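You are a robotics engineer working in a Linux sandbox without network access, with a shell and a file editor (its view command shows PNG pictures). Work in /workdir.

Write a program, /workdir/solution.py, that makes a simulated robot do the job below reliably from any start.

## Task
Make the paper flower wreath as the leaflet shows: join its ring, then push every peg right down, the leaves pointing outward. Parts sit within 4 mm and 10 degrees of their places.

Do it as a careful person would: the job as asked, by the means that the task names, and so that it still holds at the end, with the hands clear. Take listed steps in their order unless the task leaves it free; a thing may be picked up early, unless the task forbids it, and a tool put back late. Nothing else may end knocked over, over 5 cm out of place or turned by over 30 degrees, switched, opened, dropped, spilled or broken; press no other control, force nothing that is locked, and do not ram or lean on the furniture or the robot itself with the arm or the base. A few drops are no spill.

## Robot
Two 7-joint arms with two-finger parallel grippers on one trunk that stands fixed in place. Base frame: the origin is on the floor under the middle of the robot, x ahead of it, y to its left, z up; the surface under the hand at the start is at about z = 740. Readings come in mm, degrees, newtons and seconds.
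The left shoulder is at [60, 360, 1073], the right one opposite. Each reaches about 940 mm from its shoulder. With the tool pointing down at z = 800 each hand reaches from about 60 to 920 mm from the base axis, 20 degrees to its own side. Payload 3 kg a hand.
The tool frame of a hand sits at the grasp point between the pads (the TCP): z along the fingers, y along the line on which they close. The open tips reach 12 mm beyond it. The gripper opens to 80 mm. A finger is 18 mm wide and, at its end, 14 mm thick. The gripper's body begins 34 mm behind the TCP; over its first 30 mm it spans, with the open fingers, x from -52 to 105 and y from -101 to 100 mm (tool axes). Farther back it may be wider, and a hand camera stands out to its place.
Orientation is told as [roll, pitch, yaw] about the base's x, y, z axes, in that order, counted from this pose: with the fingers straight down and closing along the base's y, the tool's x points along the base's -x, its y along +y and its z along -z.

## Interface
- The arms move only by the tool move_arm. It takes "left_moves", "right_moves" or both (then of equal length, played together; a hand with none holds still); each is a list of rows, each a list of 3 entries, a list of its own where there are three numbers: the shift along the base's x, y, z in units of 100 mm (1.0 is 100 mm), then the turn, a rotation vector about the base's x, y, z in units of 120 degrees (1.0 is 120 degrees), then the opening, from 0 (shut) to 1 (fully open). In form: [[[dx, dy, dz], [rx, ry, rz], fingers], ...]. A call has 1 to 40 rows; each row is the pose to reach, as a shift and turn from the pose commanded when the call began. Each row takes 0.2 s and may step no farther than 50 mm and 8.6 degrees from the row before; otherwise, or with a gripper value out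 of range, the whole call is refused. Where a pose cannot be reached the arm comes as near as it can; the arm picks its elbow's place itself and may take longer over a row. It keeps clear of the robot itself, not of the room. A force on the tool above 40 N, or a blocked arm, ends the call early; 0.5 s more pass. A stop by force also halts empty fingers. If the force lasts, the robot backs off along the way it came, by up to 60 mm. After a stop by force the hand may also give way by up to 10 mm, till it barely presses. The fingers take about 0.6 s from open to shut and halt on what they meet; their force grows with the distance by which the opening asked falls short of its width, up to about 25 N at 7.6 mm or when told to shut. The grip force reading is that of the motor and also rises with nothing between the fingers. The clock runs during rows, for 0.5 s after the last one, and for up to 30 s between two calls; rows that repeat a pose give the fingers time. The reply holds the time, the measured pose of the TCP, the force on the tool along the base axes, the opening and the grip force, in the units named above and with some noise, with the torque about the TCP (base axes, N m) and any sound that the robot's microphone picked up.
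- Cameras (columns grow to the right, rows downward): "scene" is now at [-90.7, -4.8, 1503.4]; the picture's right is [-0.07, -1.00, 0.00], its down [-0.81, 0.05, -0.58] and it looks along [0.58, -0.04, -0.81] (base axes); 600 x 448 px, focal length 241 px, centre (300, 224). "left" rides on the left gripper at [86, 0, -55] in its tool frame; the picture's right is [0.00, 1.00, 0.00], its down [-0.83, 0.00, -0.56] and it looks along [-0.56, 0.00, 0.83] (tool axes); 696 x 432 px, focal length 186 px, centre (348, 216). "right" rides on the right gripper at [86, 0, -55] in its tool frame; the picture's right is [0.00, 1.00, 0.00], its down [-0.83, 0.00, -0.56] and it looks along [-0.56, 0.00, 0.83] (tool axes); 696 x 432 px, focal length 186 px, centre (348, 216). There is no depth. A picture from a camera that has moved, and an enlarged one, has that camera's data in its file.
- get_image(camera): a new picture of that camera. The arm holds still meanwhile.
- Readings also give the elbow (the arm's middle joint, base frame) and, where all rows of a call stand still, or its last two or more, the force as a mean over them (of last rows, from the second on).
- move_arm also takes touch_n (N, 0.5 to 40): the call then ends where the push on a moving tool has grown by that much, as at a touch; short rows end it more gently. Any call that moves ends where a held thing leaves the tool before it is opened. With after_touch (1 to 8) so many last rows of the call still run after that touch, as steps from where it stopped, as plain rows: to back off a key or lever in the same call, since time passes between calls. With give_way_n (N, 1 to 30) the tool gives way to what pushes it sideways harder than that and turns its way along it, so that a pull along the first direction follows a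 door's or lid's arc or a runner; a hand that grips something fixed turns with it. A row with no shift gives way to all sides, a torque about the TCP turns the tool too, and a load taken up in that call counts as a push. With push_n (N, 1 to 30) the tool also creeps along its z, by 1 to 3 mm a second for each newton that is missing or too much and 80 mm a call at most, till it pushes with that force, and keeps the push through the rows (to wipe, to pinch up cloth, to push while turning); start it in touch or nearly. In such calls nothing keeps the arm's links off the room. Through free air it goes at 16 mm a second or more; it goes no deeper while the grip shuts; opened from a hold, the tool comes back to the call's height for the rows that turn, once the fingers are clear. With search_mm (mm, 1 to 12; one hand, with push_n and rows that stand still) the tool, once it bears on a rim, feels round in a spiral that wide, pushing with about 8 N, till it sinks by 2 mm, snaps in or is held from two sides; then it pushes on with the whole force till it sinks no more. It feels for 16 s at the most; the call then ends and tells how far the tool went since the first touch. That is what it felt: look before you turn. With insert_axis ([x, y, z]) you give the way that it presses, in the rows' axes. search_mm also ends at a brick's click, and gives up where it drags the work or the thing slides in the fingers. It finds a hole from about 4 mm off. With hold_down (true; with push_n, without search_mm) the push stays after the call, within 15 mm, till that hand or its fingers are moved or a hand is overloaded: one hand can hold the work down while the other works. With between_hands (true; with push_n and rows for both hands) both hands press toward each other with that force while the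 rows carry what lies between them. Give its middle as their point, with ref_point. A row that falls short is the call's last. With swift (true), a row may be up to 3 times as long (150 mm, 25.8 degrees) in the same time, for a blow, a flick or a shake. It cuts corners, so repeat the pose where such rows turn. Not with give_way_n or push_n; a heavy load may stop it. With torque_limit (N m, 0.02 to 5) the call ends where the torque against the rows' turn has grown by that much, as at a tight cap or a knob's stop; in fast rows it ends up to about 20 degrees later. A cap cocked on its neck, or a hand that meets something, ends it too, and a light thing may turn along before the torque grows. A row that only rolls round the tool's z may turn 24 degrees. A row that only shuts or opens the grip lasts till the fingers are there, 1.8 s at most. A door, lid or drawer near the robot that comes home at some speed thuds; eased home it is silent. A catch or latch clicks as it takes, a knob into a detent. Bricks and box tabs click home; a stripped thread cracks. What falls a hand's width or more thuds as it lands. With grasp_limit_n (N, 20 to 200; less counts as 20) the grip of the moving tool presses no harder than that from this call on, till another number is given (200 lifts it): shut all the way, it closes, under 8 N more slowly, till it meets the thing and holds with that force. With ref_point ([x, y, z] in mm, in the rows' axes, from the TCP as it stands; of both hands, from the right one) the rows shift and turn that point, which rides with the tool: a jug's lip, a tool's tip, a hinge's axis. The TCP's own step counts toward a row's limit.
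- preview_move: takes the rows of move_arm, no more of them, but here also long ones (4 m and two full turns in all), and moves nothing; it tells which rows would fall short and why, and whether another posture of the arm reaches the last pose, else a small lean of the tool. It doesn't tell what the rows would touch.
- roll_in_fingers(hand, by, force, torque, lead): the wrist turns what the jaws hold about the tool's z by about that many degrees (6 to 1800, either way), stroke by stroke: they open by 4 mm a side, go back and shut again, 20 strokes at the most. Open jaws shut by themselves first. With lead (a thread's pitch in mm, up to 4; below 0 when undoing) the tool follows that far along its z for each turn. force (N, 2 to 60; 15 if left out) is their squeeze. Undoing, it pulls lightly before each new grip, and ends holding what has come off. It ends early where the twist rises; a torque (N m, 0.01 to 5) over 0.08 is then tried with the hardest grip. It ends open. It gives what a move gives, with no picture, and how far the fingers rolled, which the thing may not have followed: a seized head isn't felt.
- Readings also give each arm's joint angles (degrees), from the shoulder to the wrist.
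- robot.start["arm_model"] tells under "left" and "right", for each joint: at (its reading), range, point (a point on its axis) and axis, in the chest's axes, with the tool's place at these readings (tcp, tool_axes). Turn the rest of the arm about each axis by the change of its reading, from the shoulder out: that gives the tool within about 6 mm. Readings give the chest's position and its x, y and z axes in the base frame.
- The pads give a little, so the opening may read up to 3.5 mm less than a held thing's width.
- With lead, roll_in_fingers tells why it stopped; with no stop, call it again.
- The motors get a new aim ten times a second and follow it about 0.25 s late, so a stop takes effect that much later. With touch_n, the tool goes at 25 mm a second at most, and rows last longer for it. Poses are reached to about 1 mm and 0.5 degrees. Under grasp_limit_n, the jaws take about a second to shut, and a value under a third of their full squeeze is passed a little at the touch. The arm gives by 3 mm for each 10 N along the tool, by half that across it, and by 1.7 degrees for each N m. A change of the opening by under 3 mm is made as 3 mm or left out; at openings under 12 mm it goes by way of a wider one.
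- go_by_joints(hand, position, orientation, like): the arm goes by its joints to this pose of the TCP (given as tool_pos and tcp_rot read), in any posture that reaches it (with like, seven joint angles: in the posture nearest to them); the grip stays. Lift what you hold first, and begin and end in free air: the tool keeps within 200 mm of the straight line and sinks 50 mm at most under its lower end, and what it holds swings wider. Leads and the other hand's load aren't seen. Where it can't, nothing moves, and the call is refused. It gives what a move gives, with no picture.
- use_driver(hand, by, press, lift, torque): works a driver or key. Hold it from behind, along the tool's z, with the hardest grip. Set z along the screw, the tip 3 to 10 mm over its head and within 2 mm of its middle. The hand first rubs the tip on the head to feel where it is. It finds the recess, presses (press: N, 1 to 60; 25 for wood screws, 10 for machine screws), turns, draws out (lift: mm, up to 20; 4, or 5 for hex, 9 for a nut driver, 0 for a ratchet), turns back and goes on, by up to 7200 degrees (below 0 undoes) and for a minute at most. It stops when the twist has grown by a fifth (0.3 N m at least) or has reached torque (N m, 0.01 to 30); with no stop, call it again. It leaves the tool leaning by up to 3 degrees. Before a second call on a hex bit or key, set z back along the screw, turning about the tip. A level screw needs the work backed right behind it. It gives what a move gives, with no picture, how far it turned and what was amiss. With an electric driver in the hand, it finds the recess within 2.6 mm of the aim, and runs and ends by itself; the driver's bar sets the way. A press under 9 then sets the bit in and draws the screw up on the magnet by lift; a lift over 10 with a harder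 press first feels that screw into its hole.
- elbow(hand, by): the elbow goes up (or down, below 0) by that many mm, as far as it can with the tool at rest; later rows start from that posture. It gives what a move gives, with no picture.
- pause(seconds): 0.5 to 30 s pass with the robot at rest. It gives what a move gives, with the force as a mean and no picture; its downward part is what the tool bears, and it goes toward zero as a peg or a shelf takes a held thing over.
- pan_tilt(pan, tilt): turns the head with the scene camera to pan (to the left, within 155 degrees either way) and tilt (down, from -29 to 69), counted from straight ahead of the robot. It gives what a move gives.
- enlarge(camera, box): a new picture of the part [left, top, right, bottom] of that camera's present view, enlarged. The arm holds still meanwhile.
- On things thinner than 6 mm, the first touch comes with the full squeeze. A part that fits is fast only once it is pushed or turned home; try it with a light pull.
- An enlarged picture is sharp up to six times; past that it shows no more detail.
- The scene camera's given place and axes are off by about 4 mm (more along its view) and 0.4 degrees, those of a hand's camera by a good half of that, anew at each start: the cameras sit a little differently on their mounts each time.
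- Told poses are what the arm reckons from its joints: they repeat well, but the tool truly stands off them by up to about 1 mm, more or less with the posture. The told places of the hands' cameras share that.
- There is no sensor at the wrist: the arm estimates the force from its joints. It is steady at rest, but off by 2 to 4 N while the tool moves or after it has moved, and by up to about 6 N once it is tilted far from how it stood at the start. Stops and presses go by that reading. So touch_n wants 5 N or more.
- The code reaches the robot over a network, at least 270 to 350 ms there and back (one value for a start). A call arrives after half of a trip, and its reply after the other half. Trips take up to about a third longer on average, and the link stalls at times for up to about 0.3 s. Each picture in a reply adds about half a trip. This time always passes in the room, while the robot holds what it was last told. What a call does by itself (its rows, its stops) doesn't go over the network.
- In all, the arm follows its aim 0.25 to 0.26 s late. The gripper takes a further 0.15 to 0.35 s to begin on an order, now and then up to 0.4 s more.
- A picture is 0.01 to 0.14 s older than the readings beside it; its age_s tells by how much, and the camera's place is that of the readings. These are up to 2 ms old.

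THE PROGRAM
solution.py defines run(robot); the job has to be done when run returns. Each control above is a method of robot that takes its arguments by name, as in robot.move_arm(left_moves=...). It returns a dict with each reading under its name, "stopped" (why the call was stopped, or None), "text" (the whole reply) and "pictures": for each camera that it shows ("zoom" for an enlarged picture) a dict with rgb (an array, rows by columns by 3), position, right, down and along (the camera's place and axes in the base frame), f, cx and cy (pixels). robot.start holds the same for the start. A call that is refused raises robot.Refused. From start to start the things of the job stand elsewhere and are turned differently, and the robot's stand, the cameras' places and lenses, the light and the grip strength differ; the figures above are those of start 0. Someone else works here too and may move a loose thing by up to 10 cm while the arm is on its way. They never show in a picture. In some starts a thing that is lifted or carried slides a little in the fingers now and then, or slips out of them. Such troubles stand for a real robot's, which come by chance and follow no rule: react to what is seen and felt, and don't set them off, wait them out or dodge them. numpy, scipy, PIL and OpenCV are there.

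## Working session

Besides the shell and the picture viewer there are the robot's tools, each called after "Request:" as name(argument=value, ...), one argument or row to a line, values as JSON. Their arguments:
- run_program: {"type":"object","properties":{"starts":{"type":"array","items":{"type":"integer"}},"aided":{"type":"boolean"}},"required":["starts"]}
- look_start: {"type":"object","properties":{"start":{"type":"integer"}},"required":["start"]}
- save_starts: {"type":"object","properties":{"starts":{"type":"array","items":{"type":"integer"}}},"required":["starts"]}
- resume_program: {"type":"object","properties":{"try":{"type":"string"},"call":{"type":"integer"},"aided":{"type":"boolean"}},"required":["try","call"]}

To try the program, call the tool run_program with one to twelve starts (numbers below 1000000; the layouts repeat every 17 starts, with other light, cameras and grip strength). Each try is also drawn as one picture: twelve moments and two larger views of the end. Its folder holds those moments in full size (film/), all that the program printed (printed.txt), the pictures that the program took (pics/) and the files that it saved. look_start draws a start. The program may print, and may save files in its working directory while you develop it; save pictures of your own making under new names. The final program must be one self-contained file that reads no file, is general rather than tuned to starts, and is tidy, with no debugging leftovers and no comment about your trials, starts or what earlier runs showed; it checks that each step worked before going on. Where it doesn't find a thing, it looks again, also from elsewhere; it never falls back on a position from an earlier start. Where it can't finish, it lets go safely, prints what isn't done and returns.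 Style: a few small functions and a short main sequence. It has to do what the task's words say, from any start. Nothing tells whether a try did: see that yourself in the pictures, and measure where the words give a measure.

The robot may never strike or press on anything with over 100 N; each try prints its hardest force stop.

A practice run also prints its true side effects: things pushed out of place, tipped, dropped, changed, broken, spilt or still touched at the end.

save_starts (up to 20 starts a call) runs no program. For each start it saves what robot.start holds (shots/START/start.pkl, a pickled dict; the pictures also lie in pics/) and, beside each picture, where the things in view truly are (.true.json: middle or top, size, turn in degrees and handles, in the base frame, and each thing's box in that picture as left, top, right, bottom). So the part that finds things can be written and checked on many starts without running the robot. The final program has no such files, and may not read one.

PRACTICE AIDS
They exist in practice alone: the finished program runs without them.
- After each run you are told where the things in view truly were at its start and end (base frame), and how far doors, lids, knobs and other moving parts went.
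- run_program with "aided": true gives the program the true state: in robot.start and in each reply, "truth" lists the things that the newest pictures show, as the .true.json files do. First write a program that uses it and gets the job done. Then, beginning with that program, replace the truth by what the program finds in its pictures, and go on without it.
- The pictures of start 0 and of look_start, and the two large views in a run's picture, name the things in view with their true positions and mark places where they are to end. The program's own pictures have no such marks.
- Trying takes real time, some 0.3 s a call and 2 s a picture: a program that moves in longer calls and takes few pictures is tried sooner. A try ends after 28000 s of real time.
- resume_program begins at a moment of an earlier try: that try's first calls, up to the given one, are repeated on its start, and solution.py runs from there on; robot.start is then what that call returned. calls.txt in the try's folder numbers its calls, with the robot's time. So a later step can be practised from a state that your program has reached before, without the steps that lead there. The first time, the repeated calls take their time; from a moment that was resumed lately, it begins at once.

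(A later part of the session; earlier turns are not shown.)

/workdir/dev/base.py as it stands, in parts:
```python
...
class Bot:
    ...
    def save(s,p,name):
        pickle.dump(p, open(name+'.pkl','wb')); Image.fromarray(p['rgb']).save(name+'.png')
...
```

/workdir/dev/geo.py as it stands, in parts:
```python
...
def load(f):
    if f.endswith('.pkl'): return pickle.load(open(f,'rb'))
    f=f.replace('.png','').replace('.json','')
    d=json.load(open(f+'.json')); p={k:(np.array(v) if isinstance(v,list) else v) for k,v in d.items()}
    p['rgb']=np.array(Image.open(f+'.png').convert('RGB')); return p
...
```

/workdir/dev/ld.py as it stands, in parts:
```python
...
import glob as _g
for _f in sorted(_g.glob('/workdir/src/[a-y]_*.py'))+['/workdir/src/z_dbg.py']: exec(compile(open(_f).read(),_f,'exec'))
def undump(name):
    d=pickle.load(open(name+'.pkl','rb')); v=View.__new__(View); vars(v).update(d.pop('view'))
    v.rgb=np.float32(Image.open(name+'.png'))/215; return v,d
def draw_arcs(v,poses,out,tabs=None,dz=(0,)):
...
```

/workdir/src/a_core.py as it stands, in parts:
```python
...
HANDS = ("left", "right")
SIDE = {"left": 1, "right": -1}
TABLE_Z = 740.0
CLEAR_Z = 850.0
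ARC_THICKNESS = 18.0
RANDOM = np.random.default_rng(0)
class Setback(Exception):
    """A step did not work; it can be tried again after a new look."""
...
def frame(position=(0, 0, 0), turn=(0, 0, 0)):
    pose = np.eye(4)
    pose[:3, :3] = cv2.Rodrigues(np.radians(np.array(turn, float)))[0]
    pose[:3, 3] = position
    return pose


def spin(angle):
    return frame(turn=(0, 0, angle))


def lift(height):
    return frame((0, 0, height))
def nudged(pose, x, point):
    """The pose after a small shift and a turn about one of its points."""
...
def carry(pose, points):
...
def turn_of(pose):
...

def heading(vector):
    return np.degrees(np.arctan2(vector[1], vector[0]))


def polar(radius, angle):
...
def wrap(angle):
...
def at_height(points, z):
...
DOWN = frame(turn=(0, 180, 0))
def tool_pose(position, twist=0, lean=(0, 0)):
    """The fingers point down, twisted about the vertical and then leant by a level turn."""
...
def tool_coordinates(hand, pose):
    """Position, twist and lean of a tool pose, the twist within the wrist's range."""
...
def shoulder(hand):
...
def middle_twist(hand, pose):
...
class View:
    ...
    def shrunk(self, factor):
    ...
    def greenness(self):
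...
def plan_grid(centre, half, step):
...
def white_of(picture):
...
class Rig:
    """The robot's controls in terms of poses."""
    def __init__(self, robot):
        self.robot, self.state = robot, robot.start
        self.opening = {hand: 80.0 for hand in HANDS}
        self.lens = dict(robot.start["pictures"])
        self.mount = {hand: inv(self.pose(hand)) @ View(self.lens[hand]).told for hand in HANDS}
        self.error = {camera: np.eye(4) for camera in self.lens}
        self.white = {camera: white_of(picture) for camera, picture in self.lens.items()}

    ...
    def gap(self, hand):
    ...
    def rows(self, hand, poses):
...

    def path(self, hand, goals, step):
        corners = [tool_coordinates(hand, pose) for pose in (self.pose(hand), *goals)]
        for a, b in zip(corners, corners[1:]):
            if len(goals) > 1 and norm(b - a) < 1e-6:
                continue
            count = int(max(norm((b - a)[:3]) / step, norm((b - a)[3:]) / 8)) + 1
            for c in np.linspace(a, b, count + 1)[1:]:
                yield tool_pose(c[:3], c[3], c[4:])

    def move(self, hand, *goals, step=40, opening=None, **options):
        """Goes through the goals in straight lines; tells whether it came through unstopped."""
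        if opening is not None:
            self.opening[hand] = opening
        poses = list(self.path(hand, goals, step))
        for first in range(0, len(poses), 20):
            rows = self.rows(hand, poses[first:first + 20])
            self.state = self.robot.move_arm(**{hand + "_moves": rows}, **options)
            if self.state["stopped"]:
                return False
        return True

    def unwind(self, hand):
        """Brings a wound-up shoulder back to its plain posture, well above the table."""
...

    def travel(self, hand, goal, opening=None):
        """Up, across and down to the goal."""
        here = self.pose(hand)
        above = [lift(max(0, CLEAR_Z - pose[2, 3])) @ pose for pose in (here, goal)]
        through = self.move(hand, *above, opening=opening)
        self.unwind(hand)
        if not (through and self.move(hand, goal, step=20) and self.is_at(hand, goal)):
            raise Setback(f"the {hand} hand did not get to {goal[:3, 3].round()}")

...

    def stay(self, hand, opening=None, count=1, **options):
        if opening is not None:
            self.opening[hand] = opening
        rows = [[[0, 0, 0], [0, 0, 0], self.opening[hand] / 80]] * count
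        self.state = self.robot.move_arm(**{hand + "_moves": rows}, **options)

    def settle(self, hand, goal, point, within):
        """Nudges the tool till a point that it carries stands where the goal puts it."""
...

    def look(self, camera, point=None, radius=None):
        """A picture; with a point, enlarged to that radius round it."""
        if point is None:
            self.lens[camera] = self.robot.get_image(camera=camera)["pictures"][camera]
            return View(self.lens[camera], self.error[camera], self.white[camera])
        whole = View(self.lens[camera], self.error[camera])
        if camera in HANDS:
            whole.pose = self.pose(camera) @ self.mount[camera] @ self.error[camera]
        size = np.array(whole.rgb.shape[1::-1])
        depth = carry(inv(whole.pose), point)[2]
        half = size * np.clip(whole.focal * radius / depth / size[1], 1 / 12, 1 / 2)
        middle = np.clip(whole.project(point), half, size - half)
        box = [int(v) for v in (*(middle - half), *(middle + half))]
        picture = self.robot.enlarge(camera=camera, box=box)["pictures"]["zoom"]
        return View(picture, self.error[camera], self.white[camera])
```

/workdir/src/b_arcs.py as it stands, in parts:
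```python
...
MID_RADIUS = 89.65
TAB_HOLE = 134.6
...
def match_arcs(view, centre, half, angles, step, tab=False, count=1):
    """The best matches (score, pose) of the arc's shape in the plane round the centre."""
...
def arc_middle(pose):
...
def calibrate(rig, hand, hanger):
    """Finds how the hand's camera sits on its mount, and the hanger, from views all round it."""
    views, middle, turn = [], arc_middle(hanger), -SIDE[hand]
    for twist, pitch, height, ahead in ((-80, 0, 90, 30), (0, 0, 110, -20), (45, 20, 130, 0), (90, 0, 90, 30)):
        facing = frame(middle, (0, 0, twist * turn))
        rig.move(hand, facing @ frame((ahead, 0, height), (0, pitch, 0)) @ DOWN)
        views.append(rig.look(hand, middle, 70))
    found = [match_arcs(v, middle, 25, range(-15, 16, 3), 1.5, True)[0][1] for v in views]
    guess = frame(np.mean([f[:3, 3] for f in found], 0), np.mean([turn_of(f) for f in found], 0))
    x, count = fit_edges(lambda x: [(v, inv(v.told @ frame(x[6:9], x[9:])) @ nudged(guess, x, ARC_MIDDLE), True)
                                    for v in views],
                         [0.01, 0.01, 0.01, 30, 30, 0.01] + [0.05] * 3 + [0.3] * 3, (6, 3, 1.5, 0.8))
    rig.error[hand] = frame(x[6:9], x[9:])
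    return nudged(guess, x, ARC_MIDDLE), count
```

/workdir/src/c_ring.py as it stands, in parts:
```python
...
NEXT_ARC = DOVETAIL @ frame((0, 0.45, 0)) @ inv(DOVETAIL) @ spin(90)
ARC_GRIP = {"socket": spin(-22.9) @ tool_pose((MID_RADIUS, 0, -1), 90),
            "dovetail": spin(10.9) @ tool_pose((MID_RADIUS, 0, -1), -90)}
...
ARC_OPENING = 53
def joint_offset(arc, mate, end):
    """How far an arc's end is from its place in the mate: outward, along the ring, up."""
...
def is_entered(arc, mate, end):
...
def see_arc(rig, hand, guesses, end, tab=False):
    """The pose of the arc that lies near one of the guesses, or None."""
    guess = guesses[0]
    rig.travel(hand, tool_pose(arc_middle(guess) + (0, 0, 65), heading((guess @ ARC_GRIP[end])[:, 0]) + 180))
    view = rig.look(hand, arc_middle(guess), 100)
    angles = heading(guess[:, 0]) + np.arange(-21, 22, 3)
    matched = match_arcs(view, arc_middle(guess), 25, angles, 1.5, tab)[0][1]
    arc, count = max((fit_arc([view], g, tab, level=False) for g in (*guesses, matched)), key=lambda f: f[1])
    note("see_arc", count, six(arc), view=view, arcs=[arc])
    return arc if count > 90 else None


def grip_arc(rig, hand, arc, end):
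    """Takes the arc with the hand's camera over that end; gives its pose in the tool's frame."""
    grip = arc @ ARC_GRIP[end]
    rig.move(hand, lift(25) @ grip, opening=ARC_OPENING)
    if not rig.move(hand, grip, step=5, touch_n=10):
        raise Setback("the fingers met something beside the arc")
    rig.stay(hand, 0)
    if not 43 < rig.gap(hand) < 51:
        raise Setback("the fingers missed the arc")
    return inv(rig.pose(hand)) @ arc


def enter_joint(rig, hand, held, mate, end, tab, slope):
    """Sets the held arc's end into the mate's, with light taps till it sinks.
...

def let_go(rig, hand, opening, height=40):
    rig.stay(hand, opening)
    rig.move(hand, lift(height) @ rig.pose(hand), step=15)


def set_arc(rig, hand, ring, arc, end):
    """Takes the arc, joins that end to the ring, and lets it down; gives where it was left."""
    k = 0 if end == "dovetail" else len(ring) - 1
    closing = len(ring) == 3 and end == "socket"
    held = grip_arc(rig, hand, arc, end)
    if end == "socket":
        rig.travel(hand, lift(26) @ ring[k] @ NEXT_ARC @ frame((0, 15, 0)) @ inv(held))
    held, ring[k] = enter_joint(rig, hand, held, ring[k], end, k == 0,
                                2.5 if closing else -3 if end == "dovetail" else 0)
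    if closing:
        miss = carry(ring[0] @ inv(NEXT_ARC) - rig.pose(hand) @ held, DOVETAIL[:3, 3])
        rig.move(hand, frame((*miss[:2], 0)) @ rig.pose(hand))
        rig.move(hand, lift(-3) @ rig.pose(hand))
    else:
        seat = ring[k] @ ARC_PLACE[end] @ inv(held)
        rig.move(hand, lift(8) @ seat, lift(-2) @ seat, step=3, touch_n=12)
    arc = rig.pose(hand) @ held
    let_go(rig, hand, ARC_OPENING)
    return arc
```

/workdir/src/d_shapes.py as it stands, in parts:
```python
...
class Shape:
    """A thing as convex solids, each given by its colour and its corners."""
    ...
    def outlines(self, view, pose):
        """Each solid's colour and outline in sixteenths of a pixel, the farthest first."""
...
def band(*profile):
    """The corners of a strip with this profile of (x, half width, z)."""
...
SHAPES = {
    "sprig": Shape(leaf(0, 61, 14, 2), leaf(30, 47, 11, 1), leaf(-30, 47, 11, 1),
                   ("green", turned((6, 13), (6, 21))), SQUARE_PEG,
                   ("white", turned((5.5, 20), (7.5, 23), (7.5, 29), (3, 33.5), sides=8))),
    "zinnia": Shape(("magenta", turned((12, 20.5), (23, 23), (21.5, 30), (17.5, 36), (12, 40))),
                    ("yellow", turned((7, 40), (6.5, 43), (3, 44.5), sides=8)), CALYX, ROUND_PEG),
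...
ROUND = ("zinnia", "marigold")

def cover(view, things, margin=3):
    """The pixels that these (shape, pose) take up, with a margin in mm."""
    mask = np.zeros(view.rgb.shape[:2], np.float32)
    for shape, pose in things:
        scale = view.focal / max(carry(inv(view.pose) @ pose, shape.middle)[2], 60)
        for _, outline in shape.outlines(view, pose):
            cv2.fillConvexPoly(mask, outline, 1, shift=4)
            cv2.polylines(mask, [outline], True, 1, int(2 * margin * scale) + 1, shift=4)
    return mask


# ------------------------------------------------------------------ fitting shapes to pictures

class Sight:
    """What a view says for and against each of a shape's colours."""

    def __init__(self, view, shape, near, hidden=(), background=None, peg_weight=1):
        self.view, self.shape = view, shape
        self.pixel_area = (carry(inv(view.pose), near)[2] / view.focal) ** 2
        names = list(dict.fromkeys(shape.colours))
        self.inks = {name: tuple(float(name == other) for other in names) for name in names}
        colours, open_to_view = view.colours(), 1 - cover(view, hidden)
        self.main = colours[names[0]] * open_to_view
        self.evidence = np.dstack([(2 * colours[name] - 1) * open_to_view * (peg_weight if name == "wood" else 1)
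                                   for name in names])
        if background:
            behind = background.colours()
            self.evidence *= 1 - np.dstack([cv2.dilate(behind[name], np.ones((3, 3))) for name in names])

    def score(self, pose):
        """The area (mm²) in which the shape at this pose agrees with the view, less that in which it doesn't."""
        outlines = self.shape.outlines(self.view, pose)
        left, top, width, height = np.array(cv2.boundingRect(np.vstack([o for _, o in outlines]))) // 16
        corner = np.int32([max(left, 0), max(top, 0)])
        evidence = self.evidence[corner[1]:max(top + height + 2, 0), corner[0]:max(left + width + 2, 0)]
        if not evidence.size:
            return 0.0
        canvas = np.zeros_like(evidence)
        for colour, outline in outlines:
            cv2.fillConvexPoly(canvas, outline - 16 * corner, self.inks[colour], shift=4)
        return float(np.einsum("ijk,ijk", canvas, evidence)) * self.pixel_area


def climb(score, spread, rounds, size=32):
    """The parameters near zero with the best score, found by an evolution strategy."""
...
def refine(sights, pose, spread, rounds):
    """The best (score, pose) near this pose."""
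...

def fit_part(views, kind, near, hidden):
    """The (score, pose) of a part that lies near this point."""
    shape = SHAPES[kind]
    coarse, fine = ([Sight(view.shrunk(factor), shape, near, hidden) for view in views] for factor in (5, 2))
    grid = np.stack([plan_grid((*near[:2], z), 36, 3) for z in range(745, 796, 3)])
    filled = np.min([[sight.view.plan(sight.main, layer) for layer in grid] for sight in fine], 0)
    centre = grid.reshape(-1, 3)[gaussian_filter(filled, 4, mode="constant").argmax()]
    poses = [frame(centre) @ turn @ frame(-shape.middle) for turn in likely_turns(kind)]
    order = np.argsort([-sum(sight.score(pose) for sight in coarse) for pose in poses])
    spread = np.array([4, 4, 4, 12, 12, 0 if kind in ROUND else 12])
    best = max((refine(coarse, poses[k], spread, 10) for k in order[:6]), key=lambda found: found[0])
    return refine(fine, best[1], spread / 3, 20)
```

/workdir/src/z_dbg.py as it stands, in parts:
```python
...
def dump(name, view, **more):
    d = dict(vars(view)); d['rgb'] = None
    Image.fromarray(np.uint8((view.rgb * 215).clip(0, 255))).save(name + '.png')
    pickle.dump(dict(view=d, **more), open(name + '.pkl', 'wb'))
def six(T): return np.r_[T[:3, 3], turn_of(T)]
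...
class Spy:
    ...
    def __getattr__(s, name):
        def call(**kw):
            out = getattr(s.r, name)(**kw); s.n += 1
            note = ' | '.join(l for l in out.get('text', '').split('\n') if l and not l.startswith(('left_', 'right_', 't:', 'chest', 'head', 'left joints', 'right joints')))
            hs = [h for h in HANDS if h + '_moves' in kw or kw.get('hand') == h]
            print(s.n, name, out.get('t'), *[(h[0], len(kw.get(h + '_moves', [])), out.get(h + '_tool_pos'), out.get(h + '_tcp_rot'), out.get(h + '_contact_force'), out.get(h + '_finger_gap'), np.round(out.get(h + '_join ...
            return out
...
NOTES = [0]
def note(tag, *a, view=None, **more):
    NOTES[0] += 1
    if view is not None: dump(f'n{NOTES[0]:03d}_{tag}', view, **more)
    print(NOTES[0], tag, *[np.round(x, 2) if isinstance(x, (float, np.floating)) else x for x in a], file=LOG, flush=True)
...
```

View /tmp/m.png

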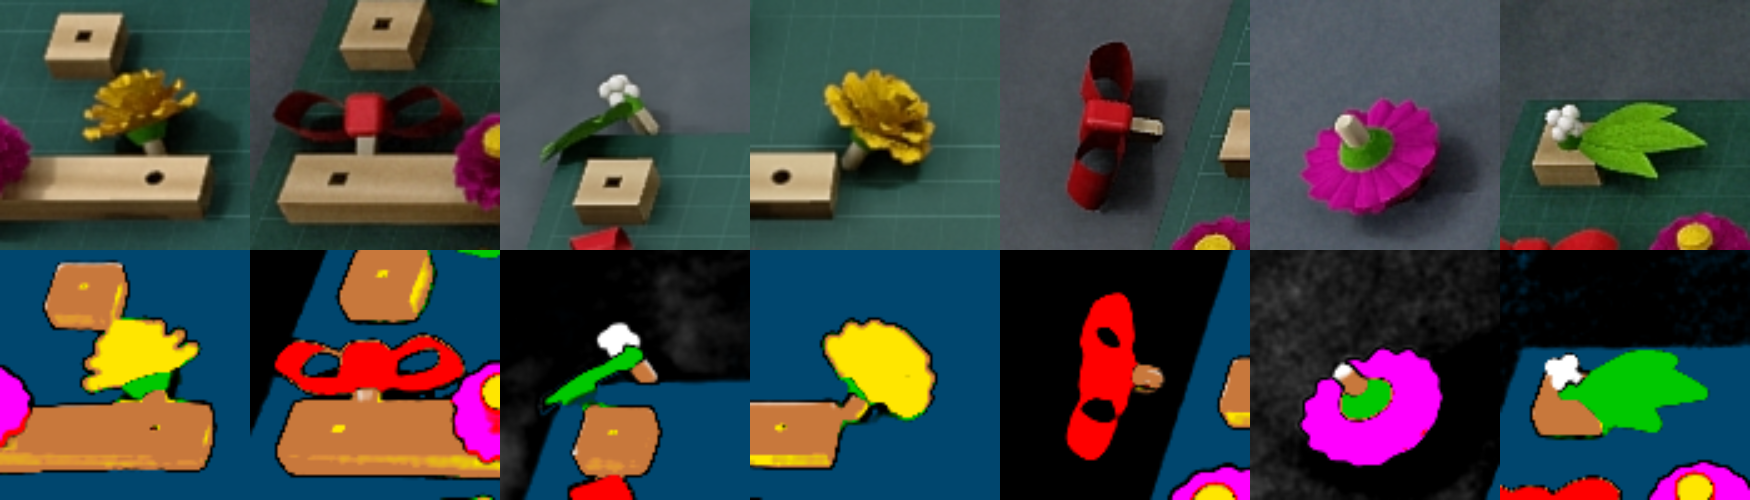

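```bash
cd /workdir && cat > src/e_bench.py <<'E'
# ------------------------------------------------------------------ what lies where

KINDS = ("sprig", "zinnia", "marigold", "bow")
PEG_DEPTH = 13.3
SEATS = {kind: [spin(first + 90 * k) @ frame((MID_RADIUS, 0, -PEG_DEPTH)) for k in range(4)]
         for kind, first in (("sprig", 45), ("zinnia", -20), ("marigold", 20))}
SEATS["bow"] = [frame((TAB_HOLE, 0, -PEG_DEPTH), (0, 0, 90))]
# For each colour: the height of the middle of what has it, and of its top.
HEIGHTS = {"magenta": (778, 794), "yellow": (778, 794), "red": (768, 783),
           "green": (762, 780), "wood": (758, 764), "mat": (749, 749)}


def find_leaflet(view, hanger):
    guess = frame((*hanger[:2, 3] + (230, 0), TABLE_Z))
    sight = Sight(view.shrunk(2), SHAPES["leaflet"], guess[:3, 3])
    sight.evidence = cv2.morphologyEx(sight.evidence, cv2.MORPH_CLOSE, np.ones((9, 9)))[..., None]
    return refine([sight], guess, (50, 50, 0, 0, 0, 12), 25)[1]


class Bench:
    """What is known of the table: the wreath so far, the loose things, and all that is in the way."""

    def __init__(self, hanger, leaflet):
        self.home, self.ring, self.leaflet = hanger, [hanger], [(SHAPES["leaflet"], leaflet)]
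        self.placed, self.loose, self.loose_arcs = set(), [], []
        self.grid = plan_grid(hanger[:3, 3] + (90, 0, 0), (306, 570), 3)
        self.layers = {colour: np.zeros(self.grid.shape[:2]) for colour in HEIGHTS}
        face = carry(leaflet, plan_grid((148, 0, 0), (148, 212), 8).reshape(-1, 3) @ [(0.5, 0, 0.87), (0, 1, 0), (0, 0, 0)])
        self.leaflet_points = np.vstack([face] + [face[::3] + (behind, 0, 0) for behind in (40, 80, 120)])

    def seat(self, kind, k):
        return self.ring[0] @ SEATS[kind][k]

    def known(self):
        arcs = [(SHAPES["arc" if k else "hanger"], arc) for k, arc in enumerate(self.ring + self.loose_arcs)]
        return arcs + [(SHAPES[kind], self.seat(kind, k)) for kind, k in self.placed]

    def survey(self, views):
        """Maps the colours that the views show beside the known things, and lists the loose parts."""
        plans = {colour: 0 for colour in HEIGHTS}
        for view in views:
            colours = view.colours()
            for colour, (z, _) in HEIGHTS.items():
                shown = colours[colour] * (1 - cover(view, self.known() + self.leaflet, 6))
                if colour in ("magenta", "red"):
                    shown = cv2.morphologyEx(shown, cv2.MORPH_CLOSE, np.ones((15, 15)))
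                plans[colour] = np.maximum(plans[colour], [view.plan(shown, at_height(self.grid[..., :2], z + dz))
                                                           for dz in (-5, 5)])
        self.layers = {colour: plan.min(0) > 0.5 for colour, plan in plans.items()}
        self.loose = []
        for kind in reversed(KINDS):
            density = gaussian_filter(plans[SHAPES[kind].colours[0]].mean(0), 3.5)
            while density.max() > (0.4 if kind in ROUND else 0.2):
                point = self.grid.reshape(-1, 3)[density.argmax()]
                if kind != "sprig" or density.max() > 0.5 or all(norm(point - p) > 30 for _, p in self.loose):
                    self.loose.append((kind, point))
                density[norm(self.grid - point, axis=2) < (40 if kind in ROUND else 58)] = 0

    def obstacles(self, point, without=None):
        """Points on all that stands near this point, apart from the thing at the points given."""
        cloud = [self.leaflet_points] + [carry(pose, shape.points) for shape, pose in self.known()]
        for colour, (_, top) in HEIGHTS.items():
            cells = self.grid[::2, ::2, :2][self.layers[colour][::2, ::2]]
            if without is not None and top > 764 and len(cells):
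                cells = cells[cKDTree(without[:, :2]).query(cells)[0] > 13]
            cloud += [at_height(cells, z) for z in range(top, 748, -18)]
        cloud = np.vstack(cloud)
        return cloud[norm((cloud - point)[:, :2], axis=1) < np.where(cloud[:, 2] > 750, 150 + (cloud[:, 2] - 750), 60)]

    def wreath_room(self):
        """The cells that the wreath and the fingers that join it need."""
        cells = carry(inv(self.home), self.grid)[..., :2]
        leaves = [norm(cells - polar(128, a), axis=2) < 28 for a in range(45, 360, 90)]
        return np.any([norm(cells, axis=2) < 136, *leaves], 0)

    def in_the_way(self):
        room = self.wreath_room()
        return [(kind, point) for kind, point in self.loose
                if (room & self.layers[SHAPES[kind].colours[0]] & (norm(self.grid - point, axis=2) < 40)).sum() > 3]

    def free_spot(self, hand):
        """The middle of a bare patch of the mat, by choice on this hand's side."""
        bare = cv2.morphologyEx(np.uint8(self.layers["mat"]), cv2.MORPH_CLOSE, np.ones((3, 3))) & ~self.wreath_room()
        room = 3 * cv2.distanceTransform(bare, cv2.DIST_L2, 5)
        handy = np.array([self.home[0, 3], self.home[1, 3] + 200 * SIDE[hand], self.home[2, 3]])
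        worth = np.minimum(room, 75) - 0.04 * norm(self.grid - handy, axis=2)
        return self.grid.reshape(-1, 3)[worth.argmax()]


E
cat > src/f_plan.py <<'E'
# ------------------------------------------------------------------ choosing poses for the hand

MAT_Z = 749.0
# Boxes of the hand that reach back without end: least x, greatest x, least |y|, greatest |y|, front z.
HAND_BOXES = [(-25, 25, -99, 101, -34), (-52, 0, -99, 16, -41), (0, 92, -99, 30, -46),
              (0, 112, -99, 30, -66), (-50, 50, -99, 50, -105)]
# Ways to take a part: height over the peg's tip, turns about the peg, width there, opening to come with.
GRIPS = {"sprig": [(29, (0, 180), 14, 34)],
         "bow": [(28, (0, 180), 18, 36), (24, (90, 270), 73, 80)],
         **{kind: [(33, range(0, 360, 15), 46, 60)] for kind in ROUND}}
SAME_TURNS = {"sprig": (0,), "bow": (0, 180), **{kind: range(0, 360, 15) for kind in ROUND}}
REGRIP_COST = 25


def tilt_of(pose):
    return np.degrees(np.arccos(np.clip(pose[2, 2], -1, 1)))


def clearance(tool, obstacles, width, opening, floor):
    """The least distance of the hand from the obstacles and the floor; below 0 where they meet."""
    boxes = np.float32(HAND_BOXES + [(-9, 9, width / 2, opening / 2 + 14, 12), (-11, 11, width / 2, opening / 2 + 26, -15)])
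    left, right, inner, outer, front = boxes.T[:, :, None]
    x, y, z = np.float32(carry(inv(tool), obstacles).T)
    apart = np.maximum.reduce([left - x, x - right, inner - abs(y), abs(y) - outer, z - front])
    up = tool[2]
    lowest = up[3] + np.minimum(left * up[0], right * up[0]) - outer * abs(up[1]) + front * up[2]
    return min(apart.min(initial=99), lowest.min() - floor)


def strain(hand, tool):
    """By how much (mm or degrees) a pose lies beyond the arm's easy range."""
    wrist = carry(tool, (0, 0, -207)) - shoulder(hand)
    outward = wrist - tool[:3, 2] * (wrist @ tool[:3, 2])
    twist = tool_coordinates(hand, tool)[3] - middle_twist(hand, tool)
    return max(norm(wrist - 88 * outward / norm(outward)) - 700, abs(twist) - 145, 0)


def hazard(hand, tool, obstacles, width=80, opening=80, floor=MAT_Z):
    """The cost of a tool pose: for being near things, for leaning, and for straining the arm."""
    lean = tilt_of(tool @ DOWN)
    if lean > 56:
        return np.inf
    near = -clearance(tool, obstacles, width, opening, floor) / 3
    return 10 * (np.exp(near) if near < 1 else np.e * near) + (lean / 25) ** 2 + (strain(hand, tool) / 6) ** 2


def first_in_reach(rig, hand, options, limit=np.inf):
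    """The cheapest of the options (cost, tool pose, ...) that the arm can reach, or None."""
    options = sorted(options, key=lambda option: option[0] + rig.setbacks * RANDOM.exponential())
    tried = []
    for option in options:
        if option[0] < limit and len(tried) < 12 and not any(is_near(option[1], pose, 10, 12) for pose in tried):
            if rig.can_reach(hand, option[1]):
                return option
            tried.append(option[1])
    return None


def grasps(hand, kind, part, obstacles, seat=None, seat_obstacles=None):
    """All ways (cost, tool pose, width, opening) to take a part, with an eye to its seat if one is given."""
    points = carry(part, SHAPES[kind].points)
    floor = np.clip(points[:, 2].min(), TABLE_Z, MAT_Z)
    for height, turns, width, opening in GRIPS[kind]:
        cloud = np.vstack([obstacles, points[norm(SHAPES[kind].points - (0, 0, height), axis=1) > width / 2 + 20]])
        rolls = (0,) if kind in ROUND else range(-30, 31, 10)
        for pitch, roll, short in itertools.product(range(-180, 180, 10), rolls, (0, 4)):
            slant = frame(turn=(0, pitch, 0)) @ frame(turn=(roll, 0, 0))
            grips = [lift(height) @ spin(turn) @ slant @ DOWN @ lift(-short) for turn in turns]
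            onward = [0.1 * tilt_of(slant) + (REGRIP_COST if seat is not None else 0)] * len(grips)
            if seat is not None and tilt_of(slant) < 33:
                direct = [hazard(hand, seat @ grip, seat_obstacles, width, width + 8) + (tilt_of(slant) / 18) ** 2
                          for grip in grips]
                onward = np.minimum(onward, direct if kind == "sprig" else min(direct))
            for grip, cost in zip(grips, onward):
                cost += hazard(hand, part @ grip, cloud, width, opening, floor) + (roll / 9) ** 2 + short
                if cost < np.inf:
                    yield cost, part @ grip, width, opening


def set_downs(hand, kind, held, spot, obstacles, width):
    """All ways (cost, tool pose) to set a held part down at the spot, as upright as can be."""
    askew = DOWN @ held
    for lean, twist in itertools.product(np.linspace(0, min(tilt_of(askew), 55), 9), range(0, 360, 15)):
        tool = spin(twist) @ frame(turn=(*polar(lean, heading(askew[:, 2]) - 90), 0)) @ DOWN
        points = carry(tool @ held, SHAPES[kind].corners)
        middle = carry(tool @ held, SHAPES[kind].middle)
        tool = frame((*(spot - middle)[:2], MAT_Z + 0.5 - points[:, 2].min())) @ tool
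        yield hazard(hand, tool, obstacles, width, width + 14) + 0.25 * tilt_of(tool @ held), tool


def view_rounds(hand, point, obstacles):
    """Sets (cost, pose, pose, pose) of tool poses that show a point from three sides."""
    for twist, height in itertools.product(range(0, 360, 30), (0, 40, 80)):
        facing = frame((*point[:2], CLEAR_Z - 5 + height), (0, 0, twist))
        poses = [facing @ frame((ahead, aside, 0)) @ DOWN for ahead, aside in ((60, 90), (0, 0), (60, -90))]
        cost = max(hazard(hand, lift(-15) @ pose, obstacles, 0, 110) for pose in poses)
        yield (cost + height / 20 + abs(wrap(twist - heading(point - shoulder(hand)))) / 90, *poses)


E
cat > src/g_pegs.py <<'E'
# ------------------------------------------------------------------ handling the parts

LEAST_SCORE = {"sprig": 250, "zinnia": 600, "marigold": 600, "bow": 400}


def hand_for(bench, point):
    return "left" if point[1] > bench.home[1, 3] else "right"


def see_part(rig, bench, hand, kind, point, guesses=()):
    """The pose of the part that lies near this point, from three views of the hand's camera."""
    plan = first_in_reach(rig, hand, view_rounds(hand, point, bench.obstacles(point)))
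    if plan is None:
        raise Setback(f"no way to look at the {kind}")
    views = []
    for pose in plan[1:]:
        rig.travel(hand, pose, max(rig.opening[hand], 70))
        views.append(rig.look(hand, point, 70))
    score, part = fit_part(views, kind, point, bench.known(), bench.leaflet, guesses)
    note("part", kind, score, six(part), tilt_of(part), views=views, kind=kind, part=part, point=point, known=bench.known(), leaflet=bench.leaflet)
    if score < LEAST_SCORE[kind] or norm((carry(part, SHAPES[kind].middle) - point)[:2]) > 45:
        raise Setback(f"the {kind} is not where it was")
    return part


def pick_part(rig, bench, hand, kind, point, seat=None):
    """Takes the part near this point and lifts it; gives its pose in the tool's frame."""
    part = see_part(rig, bench, hand, kind, point)
    own = carry(part, SHAPES[kind].points)
    onward = () if seat is None else (seat, bench.obstacles(seat[:3, 3], own))
    plan = first_in_reach(rig, hand, grasps(hand, kind, part, bench.obstacles(part[:3, 3], own), *onward))
    if plan is None:
        raise Setback(f"no way to take the {kind}")
    cost, tool, width, opening = plan
    note("grasp", cost, tool_coordinates(hand, tool), six(inv(part) @ tool @ DOWN), width)
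    rig.travel(hand, tool @ lift(-40), opening)
    if not rig.move(hand, tool, step=6, touch_n=9) and not is_near(rig.pose(hand), tool, 6, 5):
        raise Setback(f"the fingers met something beside the {kind}")
    rig.stay(hand, 0)
    note("gap", rig.gap(hand), six(inv(tool) @ rig.pose(hand)))
    if not -8 < rig.gap(hand) - width < 5:
        raise Setback(f"the fingers missed the {kind}")
    rig.load[hand] = kind, inv(rig.pose(hand)) @ part
    if not rig.move(hand, lift(20) @ rig.pose(hand), step=7):
        raise Setback(f"the {kind} did not come up")
    return rig.load[hand][1]


def set_down(rig, bench, hand):
    """Sets the held part down on a bare patch of the mat."""
    kind, held = rig.load[hand]
    spot = bench.free_spot(hand)
    plan = first_in_reach(rig, hand, set_downs(hand, kind, held, spot, bench.obstacles(spot), rig.gap(hand)))
    if plan is None:
        raise Setback(f"no way to set the {kind} down")
    note("set_down", plan[0], spot, tool_coordinates(hand, plan[1]), tilt_of(plan[1] @ held))
    rig.travel(hand, lift(15) @ plan[1])
    rig.move(hand, plan[1], step=3, touch_n=7)
    let_go(rig, hand, 14)


def measure_held(rig, bench, hand):
    """Shows the held part to the other hand's camera from three sides; corrects its pose in the tool's frame."""
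    kind, held = rig.load[hand]
    other, side, centre = HANDS[hand == "left"], SIDE[hand], bench.home[:2, 3]
    showing = frame((*centre, CLEAR_Z + 5), (-15 * side, 0, 0))
    twist = 45 * round(middle_twist(hand, showing @ DOWN) / 45)
    shape, half = SHAPES[kind], rig.gap(hand) / 2
    fingers = Shape(*[("hand", band((-9, 7.5, 12), (9, 7.5, 12), (-10, 7.5, -30), (10, 7.5, -30)) + (0, y, 0))
                      for y in (half + 7.5, -half - 7.5)])
    sights, tools = [], []
    for turn in (-90, 0, 90):
        rig.travel(hand, showing @ spin(twist + turn) @ DOWN)
        if not sights:
            rig.travel(other, tool_pose((*centre - (0, 190 * side), CLEAR_Z + 55), 90 * side), 80)
        tools.append(rig.pose(hand))
        point = carry(tools[-1] @ held, (0, 0, 18))
        sights.append(Sight(rig.look(other, point, 55), shape, point, bench.known(), [(fingers, tools[-1])], 3))
    rig.park(other)

    def score(x):
        return np.mean([sight.score(frame((x[6], 0, 0)) @ tool @ nudged(held, x, (0, 0, 13)))
                        for sight, tool in zip(sights, tools)])

    x = climb(score, (2.5, 2, 2, 5, 8, 0 if kind in ROUND else 5, 1), 30)
    note("held", kind, score(x), x, views=[s.view for s in sights], kind=kind, tools=tools, held=held, x=x, gap=2 * half, known=bench.known())
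    rig.load[hand] = kind, nudged(held, x, (0, 0, 13))
    if score(x) < 100:
        raise Setback(f"the {kind} is not in the fingers as planned")
    return rig.load[hand][1]


def find_hole(rig, bench, hand, kind, seat, tool):
    """Looks down the seat's hole; gives the shift from where it was thought to be."""
    hole, camera = carry(seat, (0, 0, PEG_DEPTH)), (tool @ rig.mount[hand])[:3, 3]
    obstacles = bench.obstacles(hole)
    poses = [(share, frame((*share * (hole - camera)[:2], CLEAR_Z - tool[2, 3])) @ tool) for share in (1, 0.7, 0.4, 0)]
    rig.travel(hand, min(poses, key=lambda p: hazard(hand, lift(-10) @ p[1], obstacles) - 4 * p[0])[1])
    view, grid = rig.look(hand, hole, 25), plan_grid(hole, 22, 0.1)
    green = view.plan(view.greenness(), grid)
    green = np.clip(green / np.percentile(green, 60), 0.3, 0.8)
    x, y = np.moveaxis(carry(inv(seat), plan_grid(hole, 6.5, 0.1))[..., :2], -1, 0)
    outside = np.hypot(x, y) - 4.5 if kind in ROUND else np.maximum(abs(x), abs(y)) - 3.85
    inside, rim = outside < 0, (outside >= 0) & (outside < 2)
    contrast = cv2.filter2D(green, -1, rim / rim.sum() - inside / inside.sum())[70:-70, 70:-70]
    shift = grid[70:-70, 70:-70].reshape(-1, 3)[contrast.argmax()] - hole
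    note("hole", contrast.max(), shift, view=view, hole=hole + shift)
    if contrast.max() < 0.2:
        raise Setback(f"the hole for the {kind} is not in sight")
    return shift


def push_home(rig, hand, goal, tip):
    """Feels the peg into its hole, at the spot seen and then round it, and pushes it right down."""
    def depth():
        return PEG_DEPTH - (carry(rig.pose(hand), tip) - carry(goal, tip))[2]

    rig.travel(hand, lift(PEG_DEPTH + 8) @ goal)
    for offset in [(0, 0)] + [polar(1.7, a) for a in range(0, 360, 60)]:
        aim = frame((*offset, 0)) @ goal
        rig.settle(hand, lift(PEG_DEPTH + 3) @ aim, tip, 0.35)
        rig.move(hand, lift(-9.5) @ rig.pose(hand), step=2.5)
        note("tap", np.array(offset), depth(), (carry(rig.pose(hand), tip) - carry(goal, tip))[:2], rig.state[hand + "_contact_force"])
        if rig.gap(hand) < 5:
            break
        if depth() > 4:
            rig.move(hand, lift(depth() - PEG_DEPTH - 6) @ rig.pose(hand), step=3)
            note("home", depth(), rig.state[hand + "_contact_force"])
            if depth() > PEG_DEPTH - 2.5:
                return
        rig.move(hand, lift(depth() + 4) @ rig.pose(hand), step=5)
    raise Setback("the peg did not go down")


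def set_part(rig, bench, kind, point):
    """Brings the part near this point to the nearest empty seat of its kind, or else into a handier pose."""
    hand = hand_for(bench, point)
    k = min((k for k in range(len(SEATS[kind])) if (kind, k) not in bench.placed),
            key=lambda k: norm(bench.seat(kind, k)[:3, 3] - point))
    seat = bench.seat(kind, k)
    held = pick_part(rig, bench, hand, kind, point, seat)
    if tilt_of(DOWN @ held) > 35:
        return set_down(rig, bench, hand)
    held = measure_held(rig, bench, hand)
    obstacles, width = bench.obstacles(seat[:3, 3], point[None]), rig.gap(hand)
    tools = [seat @ spin(turn) @ inv(held) for turn in SAME_TURNS[kind]]
    plan = first_in_reach(rig, hand, [(hazard(hand, t, obstacles, width, width + 8), t) for t in tools], 1.5 * REGRIP_COST)
    if plan is None:
        raise Setback(f"the {kind} can't be put in as it is held")
    note("seat", k, plan[0], tool_coordinates(hand, plan[1]))
    shift = frame(find_hole(rig, bench, hand, kind, seat, plan[1]))
    bench.ring = [shift @ arc for arc in bench.ring]
    push_home(rig, hand, shift @ plan[1], held[:3, 3])
    let_go(rig, hand, 8)
    seat = bench.seat(kind, k)
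    part = see_part(rig, bench, hand, kind, carry(seat, SHAPES[kind].middle), [seat])
    note("check", six(inv(seat) @ part))
    if not any(is_near(part @ lift(22), seat @ spin(turn) @ lift(22), 5, 16) for turn in SAME_TURNS[kind]):
        raise Setback(f"the {kind} does not sit right")
    bench.placed.add((kind, k))


E
cat > src/h_main.py <<'E'
# ------------------------------------------------------------------ the job

MOST_SETBACKS = 8
MOST_STEPS = 70


def set_up(rig):
    """Finds the hanger and the leaflet, and squares all cameras with the hanger."""
    rig.park(*HANDS)
    for pan, tilt in ((0, 50), (12, 45), (-12, 45)):
        rig.state = rig.robot.pan_tilt(pan=pan, tilt=tilt)
        rig.look("scene")
        view = rig.look("scene", (640, 50, 800), 400, balance=True)
        score, hanger = match_arcs(view, (640, 50, ARC_Z), 220, range(-30, 31, 5), 2.5, True)[0]
        if score > 0.65:
            break
    else:
        raise Setback("the arc with the hanger is not in sight")
    seen = match_arcs(rig.look("scene", arc_middle(hanger), 150), arc_middle(hanger), 15,
                      heading(hanger[:, 0]) + np.arange(-5, 6), 1, True)[0][1]
    rig.safe_x = seen[0, 3] + 70
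    for hand in HANDS:
        hanger, count = calibrate(rig, hand, seen)
        note("cal", hand, count, six(hanger), six(rig.error[hand]))
        rig.park(hand)
        if count < 400:
            raise Setback(f"the {hand} camera did not make out the hanger")
    rig.error["scene"] = inv(view.told) @ frame(arc_middle(hanger) - arc_middle(seen)) @ view.told
    view.pose = view.told @ rig.error["scene"]
    return Bench(hanger, find_leaflet(view, hanger))


def look_round(rig, bench, closely):
    """Surveys the table from the head, and if asked from the hands too."""
    centres = {hand: bench.home[:3, 3] + (50, 250 * SIDE[hand], 0) for hand in HANDS}
    rig.park(*HANDS)
    views = [rig.look("scene", centre, 310) for centre in centres.values()]
    if len(bench.ring) < 4:
        bench.loose_arcs = find_loose_arcs(rig, bench)
    for hand in HANDS if closely else ():
        for ahead in (-110, 10):
            rig.travel(hand, tool_pose(centres[hand] + (ahead, 0, 260)), 80)
            views.append(rig.look(hand))
        rig.park(hand)
    bench.survey(views)
    note("survey", len(bench.loose_arcs), " ".join(f"{k[:3]}{p[:2].round()}" for k, p in bench.loose), view=views[0], layers=bench.layers)


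def find_loose_arcs(rig, bench):
    centre = bench.home[:3, 3] + (20, -150, 0)
    view = rig.look("scene", centre, 330)
    view.rgb *= 1 - cover(view, bench.leaflet + bench.known()[:len(bench.ring)], 0)[..., None]
    found = match_arcs(view, centre, (240, 330), range(0, 360, 6), 3, count=4 - len(bench.ring))
    return [arc for score, arc in found if score > 0.6]


def add_arc(rig, bench):
    """Joins one more arc to the ring, doing at each look what is still amiss."""
    hand, ring = "right", bench.ring
    place, closing = ring[-1] @ NEXT_ARC, len(ring) == 3
    if not bench.loose_arcs:
        raise Setback("no loose arc is in sight")
    if closing:
        ring[0] = see_arc(rig, hand, [ring[0]], "socket", True)

    def crowding(arc):
        if norm(arc_middle(arc) - arc_middle(place)) < 40:
            return -np.inf
        cloud = bench.obstacles(arc_middle(arc))
        cloud = cloud[cKDTree(carry(arc, SHAPES["arc"].points)).query(cloud)[0] > 1]
        return hazard(hand, arc @ ARC_GRIP["socket"], cloud, 46, ARC_OPENING) + rig.setbacks * RANDOM.exponential()

    guesses = [min(bench.loose_arcs, key=crowding)]
    for _ in range(6):
        arc = see_arc(rig, hand, guesses, "dovetail" if closing and len(guesses) > 1 else "socket")
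        joints = [(ring[-1], "socket")] + [(ring[0], "dovetail")] * closing
        note("ends", *[joint_offset(arc, *joint) for joint in joints])
        if all(is_entered(arc, *joint) and joint_offset(arc, *joint)[2] < 1.5 for joint in joints):
            break
        end = "dovetail" if closing and is_entered(arc, *joints[0]) else "socket"
        guesses = [set_arc(rig, hand, ring, arc, end), ring[-1] @ NEXT_ARC]
    else:
        raise Setback("the arc does not lie flat in the ring")
    ring.append(arc)
    bench.loose_arcs = []
    if closing:
        hanger = see_arc(rig, hand, [ring[0]], "socket", True)
        note("ring", six(inv(bench.home) @ hanger))
        hanger = frame((*hanger[:2, 3], bench.home[2, 3]), (0, 0, heading(hanger[:, 0])))
        bench.ring = [hanger @ spin(90 * k) for k in range(4)]


def missing(bench):
    """The kinds of the parts that are not in yet, in the leaflet's order."""
    return [kind for kind in KINDS for k in range(len(SEATS[kind])) if (kind, k) not in bench.placed]


def next_step(rig, bench):
    if len(bench.ring) < 4:
        for kind, point in bench.in_the_way():
            hand = hand_for(bench, point)
            pick_part(rig, bench, hand, kind, point)
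            return set_down(rig, bench, hand)
        return add_arc(rig, bench)
    kind = missing(bench)[0]
    points = [point for other, point in bench.loose if other == kind]
    if not points:
        raise Setback(f"no loose {kind} is in sight")
    points.sort(key=lambda point: norm(point - bench.home[:3, 3]))
    set_part(rig, bench, kind, points[rig.setbacks // 2 % len(points)])


def free_hands(rig, bench):
    """Sets down what the hands still hold, and takes them up clear of the work."""
    for hand in HANDS:
        try:
            if rig.load[hand] and rig.gap(hand) > 5:
                rig.move(hand, lift(max(0, CLEAR_Z - rig.pose(hand)[2, 3])) @ rig.pose(hand), step=10)
                rig.park(HANDS[hand == "left"])
                (put_arc_back(rig, hand) if rig.load[hand][0] == "arc" else set_down(rig, bench, hand))
        except Setback as setback:
            print(setback)
        if rig.opening[hand] == 0 or rig.pose(hand)[2, 3] < CLEAR_Z - 10:
            let_go(rig, hand, 10)


def make_wreath(rig, bench):
    for _ in range(MOST_STEPS):
        try:
            look_round(rig, bench, closely=rig.setbacks >= 3)
            if not missing(bench) or rig.setbacks >= MOST_SETBACKS:
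                return
            next_step(rig, bench)
            rig.setbacks = 0
        except Setback as setback:
            print(f"Trying again: {setback}.")
            note("SETBACK", setback, rig.state["stopped"])
            rig.setbacks += 1
            free_hands(rig, bench)


def run(robot):
    rig = Rig(robot)
    try:
        bench = set_up(rig)
    except Setback as setback:
        print(f"Nothing is done: {setback}.")
        return
    make_wreath(rig, bench)
    undone = ["arc"] * (4 - len(bench.ring)) + missing(bench)
    print("Not in place: " + ", ".join(undone) if undone else "The wreath is done.")
E
python3 - <<'E'
s=open('/workdir/src/a_core.py').read()
s=s.replace("TABLE_Z = 740.0\n","TABLE_Z = 740.0\nARC_Z = 767.0\n")
s=s.replace('''def heading(vector):''','''def is_near(pose, other, distance, angle):
    off = inv(other) @ pose
    return norm(off[:3, 3]) < distance and norm(turn_of(off)) < angle


def heading(vector):''')
a=s.index("    def travel"); b=s.index("    def stay")
s=s[:a]+'''    def route(self, hand, goal):
        """The corners of the way to above the goal: up, and across on the near side of the leaflet."""
        ends = [lift(max(0, CLEAR_Z - pose[2, 3])) @ pose for pose in (self.pose(hand), goal)]
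        if is_near(*ends, 200, 20):
            return ends
        return ends[0], *(frame((min(0, self.safe_x - pose[0, 3]), 0, 0)) @ pose for pose in ends), ends[1]

    def can_reach(self, hand, goal):
        poses = list(self.path(hand, (*self.route(hand, goal), goal), 200, 30))
        reply = self.robot.preview_move(**{hand + "_moves": self.rows(hand, poses)})
        note("preview", reply["text"][:300]) if "every row is in reach" not in reply["text"] else None
        return "every row is in reach" in reply["text"]

    def travel(self, hand, goal, opening=None):
        """Up, across and down to the goal."""
        through = self.move(hand, *self.route(hand, goal), opening=opening)
        self.unwind(hand)
        if through and not is_near(self.pose(hand), goal, 1.5, 1):
            through = self.move(hand, goal, step=20)
        if not (through and is_near(self.pose(hand), goal, 4, 3)):
            raise Setback(f"the {hand} hand did not get to {goal[:3, 3].round()}")

    def park(self, *hands):
        """Takes hands up and aside, out of the head's view."""
        for hand in hands:
            rest = tool_pose((400, 350 * SIDE[hand], 1220))
            if not is_near(self.pose(hand), rest, 10, 10):
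                self.move(hand, *self.route(hand, rest), step=48)
                self.unwind(hand)

'''+s[b:]
s=s.replace("def path(self, hand, goals, step):","def path(self, hand, goals, step, turn=8):").replace("norm((b - a)[3:]) / 8)","norm((b - a)[3:]) / turn)")
s=s.replace('''        self.opening = {hand: 80.0 for hand in HANDS}
''','''        self.opening = {hand: 80.0 for hand in HANDS}
        self.load = {hand: None for hand in HANDS}
        self.safe_x, self.setbacks = np.inf, 0
''')
s=s.replace("def look(self, camera, point=None, radius=None):","def look(self, camera, point=None, radius=None, balance=False):")
s=s.replace('''["pictures"]["zoom"]
''','''["pictures"]["zoom"]
        if balance:
            self.white[camera] = white_of(picture)
''')
s=s.replace('''        poses = list(self.path(hand, goals, step))
''','''        poses = list(self.path(hand, goals, step)) or [goals[-1]]
''')
s=s.replace("    print","    print")
open('/workdir/src/a_core.py','w').write(s)

s=open('/workdir/src/b_arcs.py').read()
s=s.replace("rig.move(hand, facing @ frame((ahead, 0, height), (0, pitch, 0)) @ DOWN)","rig.move(hand, facing @ frame((ahead, 0, height), (0, pitch, 0)) @ DOWN)")
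open('/workdir/src/b_arcs.py','w').write(s)

s=open('/workdir/src/c_ring.py').read()
s=s.replace('''    return arc if count > 90 else None
''','''    if count < 90:
        raise Setback("the arc is not where it was")
    return arc
''').replace("near one of the guesses, or None.","near one of the guesses.")
s=s.replace('''    return inv(rig.pose(hand)) @ arc


def enter''','''    rig.load[hand] = "arc", rig.pose(hand)
    return inv(rig.pose(hand)) @ arc


def put_arc_back(rig, hand):
    rig.travel(hand, lift(25) @ rig.load[hand][1])
    rig.move(hand, rig.load[hand][1], step=3, touch_n=7)
    let_go(rig, hand, 7)


def enter''')
a=s.index("def let_go"); b=s.index("def set_arc")
s=s[:a]+'''def let_go(rig, hand, play):
    """Opens the fingers by so much, and draws them back."""
    rig.stay(hand, min(rig.gap(hand) + play, 80))
    rig.load[hand] = None
    rig.move(hand, rig.pose(hand) @ lift(-45), step=15)


'''+s[b:]
s=s.replace("let_go(rig, hand, ARC_OPENING)","let_go(rig, hand, 7)")
s=s.replace('''    if end == "socket":
        rig.travel(''','''    if not is_entered(arc, ring[-1], "socket"):
        rig.travel(''')
s=s.replace('''    rig.move(hand, lift(25) @ grip, opening=ARC_OPENING)''','''    rig.move(hand, lift(50) @ grip, lift(25) @ grip, opening=ARC_OPENING)''')
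open('/workdir/src/c_ring.py','w').write(s)

s=open('/workdir/src/d_shapes.py').read()
a=s.index("def cover"); b=s.index("# ------------------------------------------------------------------ fitting")
s=s[:a]+'''def cover(view, things, margin, colour=None):
    """The pixels that these (shape, pose) take up, or their solids of one colour, with a margin in mm."""
    mask = np.zeros(view.rgb.shape[:2], np.float32)
    for shape, pose in things:
        depths = carry(inv(view.pose) @ pose, shape.corners)[:, 2]
        for own, outline in shape.outlines(view, pose) if depths.min() > 10 else ():
            if colour in (None, own):
                cv2.fillConvexPoly(mask, outline, 1, shift=4)
                cv2.polylines(mask, [outline], True, 1, int(2 * margin * view.focal / depths.mean()) + 1, shift=4)
    return mask


'''+s[b:]
a=s.index("class Sight"); b=s.index("    def score(self, pose)")
s=s[:a]+'''class Sight:
    """What a view says for and against each of a shape's colours.

    It says nothing where known things have the same colour, nor where things hide the view.
    """

    def __init__(self, view, shape, near, known=(), hiding=(), peg_weight=1):
        self.view, self.shape = view, shape
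        self.pixel_area = (carry(inv(view.pose), near)[2] / view.focal) ** 2
        names, colours = list(dict.fromkeys(shape.colours)), view.colours()
        self.inks = {name: tuple((name == other) * (peg_weight if name == "wood" else 1.0) for other in names)
                     for name in names}
        self.evidence = np.dstack([(2 * colours[name] - 1) * (1 - cover(view, known, 2, name)) for name in names])
        self.evidence *= 1 - cover(view, hiding, 1)[..., None]

'''+s[b:]
s=s.replace("def fit_part(views, kind, near, hidden):","def fit_part(views, kind, near, known, hiding, guesses):").replace("shape, near, hidden) for view","shape, near, known, hiding) for view")
s=s.replace("[[sight.view.plan(sight.main, layer) for layer in grid] for sight in fine], 0)","[[s.view.plan(s.evidence[..., 0], layer) for layer in grid] for s in fine], 0).clip(0)")
s=s.replace('''    order = np.argsort([-sum(sight.score(pose) for sight in coarse) for pose in poses])
''','''    poses.sort(key=lambda pose: -sum(sight.score(pose) for sight in coarse))
''').replace("refine(coarse, poses[k], spread, 10) for k in order[:6])","refine(coarse, pose, spread, 10) for pose in (*guesses, *poses[:6]))")
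open('/workdir/src/d_shapes.py','w').write(s)

s=open('/workdir/src/z_dbg.py').read()
a=s.index("def note"); 
s=s[:a]+'''def note(tag, *a, view=None, views=None, **more):
    NOTES[0] += 1
    for key in ('known', 'leaflet'):
        if key in more: more[key] = [([n for n, q in SHAPES.items() if q is sh][0], p) for sh, p in more[key]]
    if view is not None: dump(f'n{NOTES[0]:03d}_{tag}', view, **more)
    for k, v in enumerate(views or ()): dump(f'n{NOTES[0]:03d}_{tag}{k}', v, **more)
    with open('log.txt', 'a') as f: print(NOTES[0], f'c{CALLS[0]}', tag, *[np.round(x, 2) if isinstance(x, (float, np.floating)) else x for x in a], file=f)
CALLS = [0]
_run = run
def run(robot): _run(Spy(robot))
'''
s=s.replace("s.n += 1\n","s.n += 1; CALLS[0] = s.n\n").replace(".save(name + '.png')",".save(name + '.jpg', quality=96, subsampling=0)")
open('/workdir/src/z_dbg.py','w').write(s)
s=open('/workdir/dev/ld.py').read().replace("Image.open(name+'.png')","Image.open(name+'.jpg')")
open('/workdir/dev/ld.py','w').write(s)
E
echo "" > src/full.py; mv src/full.py src/exp0.py; ./mk.sh exp0; df -h /workdir | tail -1; du -sh runs; grep -n "exp" mk.sh
```

```text
1222 solution.py
/dev/vda        252G  2.0G   80G   3% /
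572M	runs
2:# usage: ./mk.sh [exp file]
```

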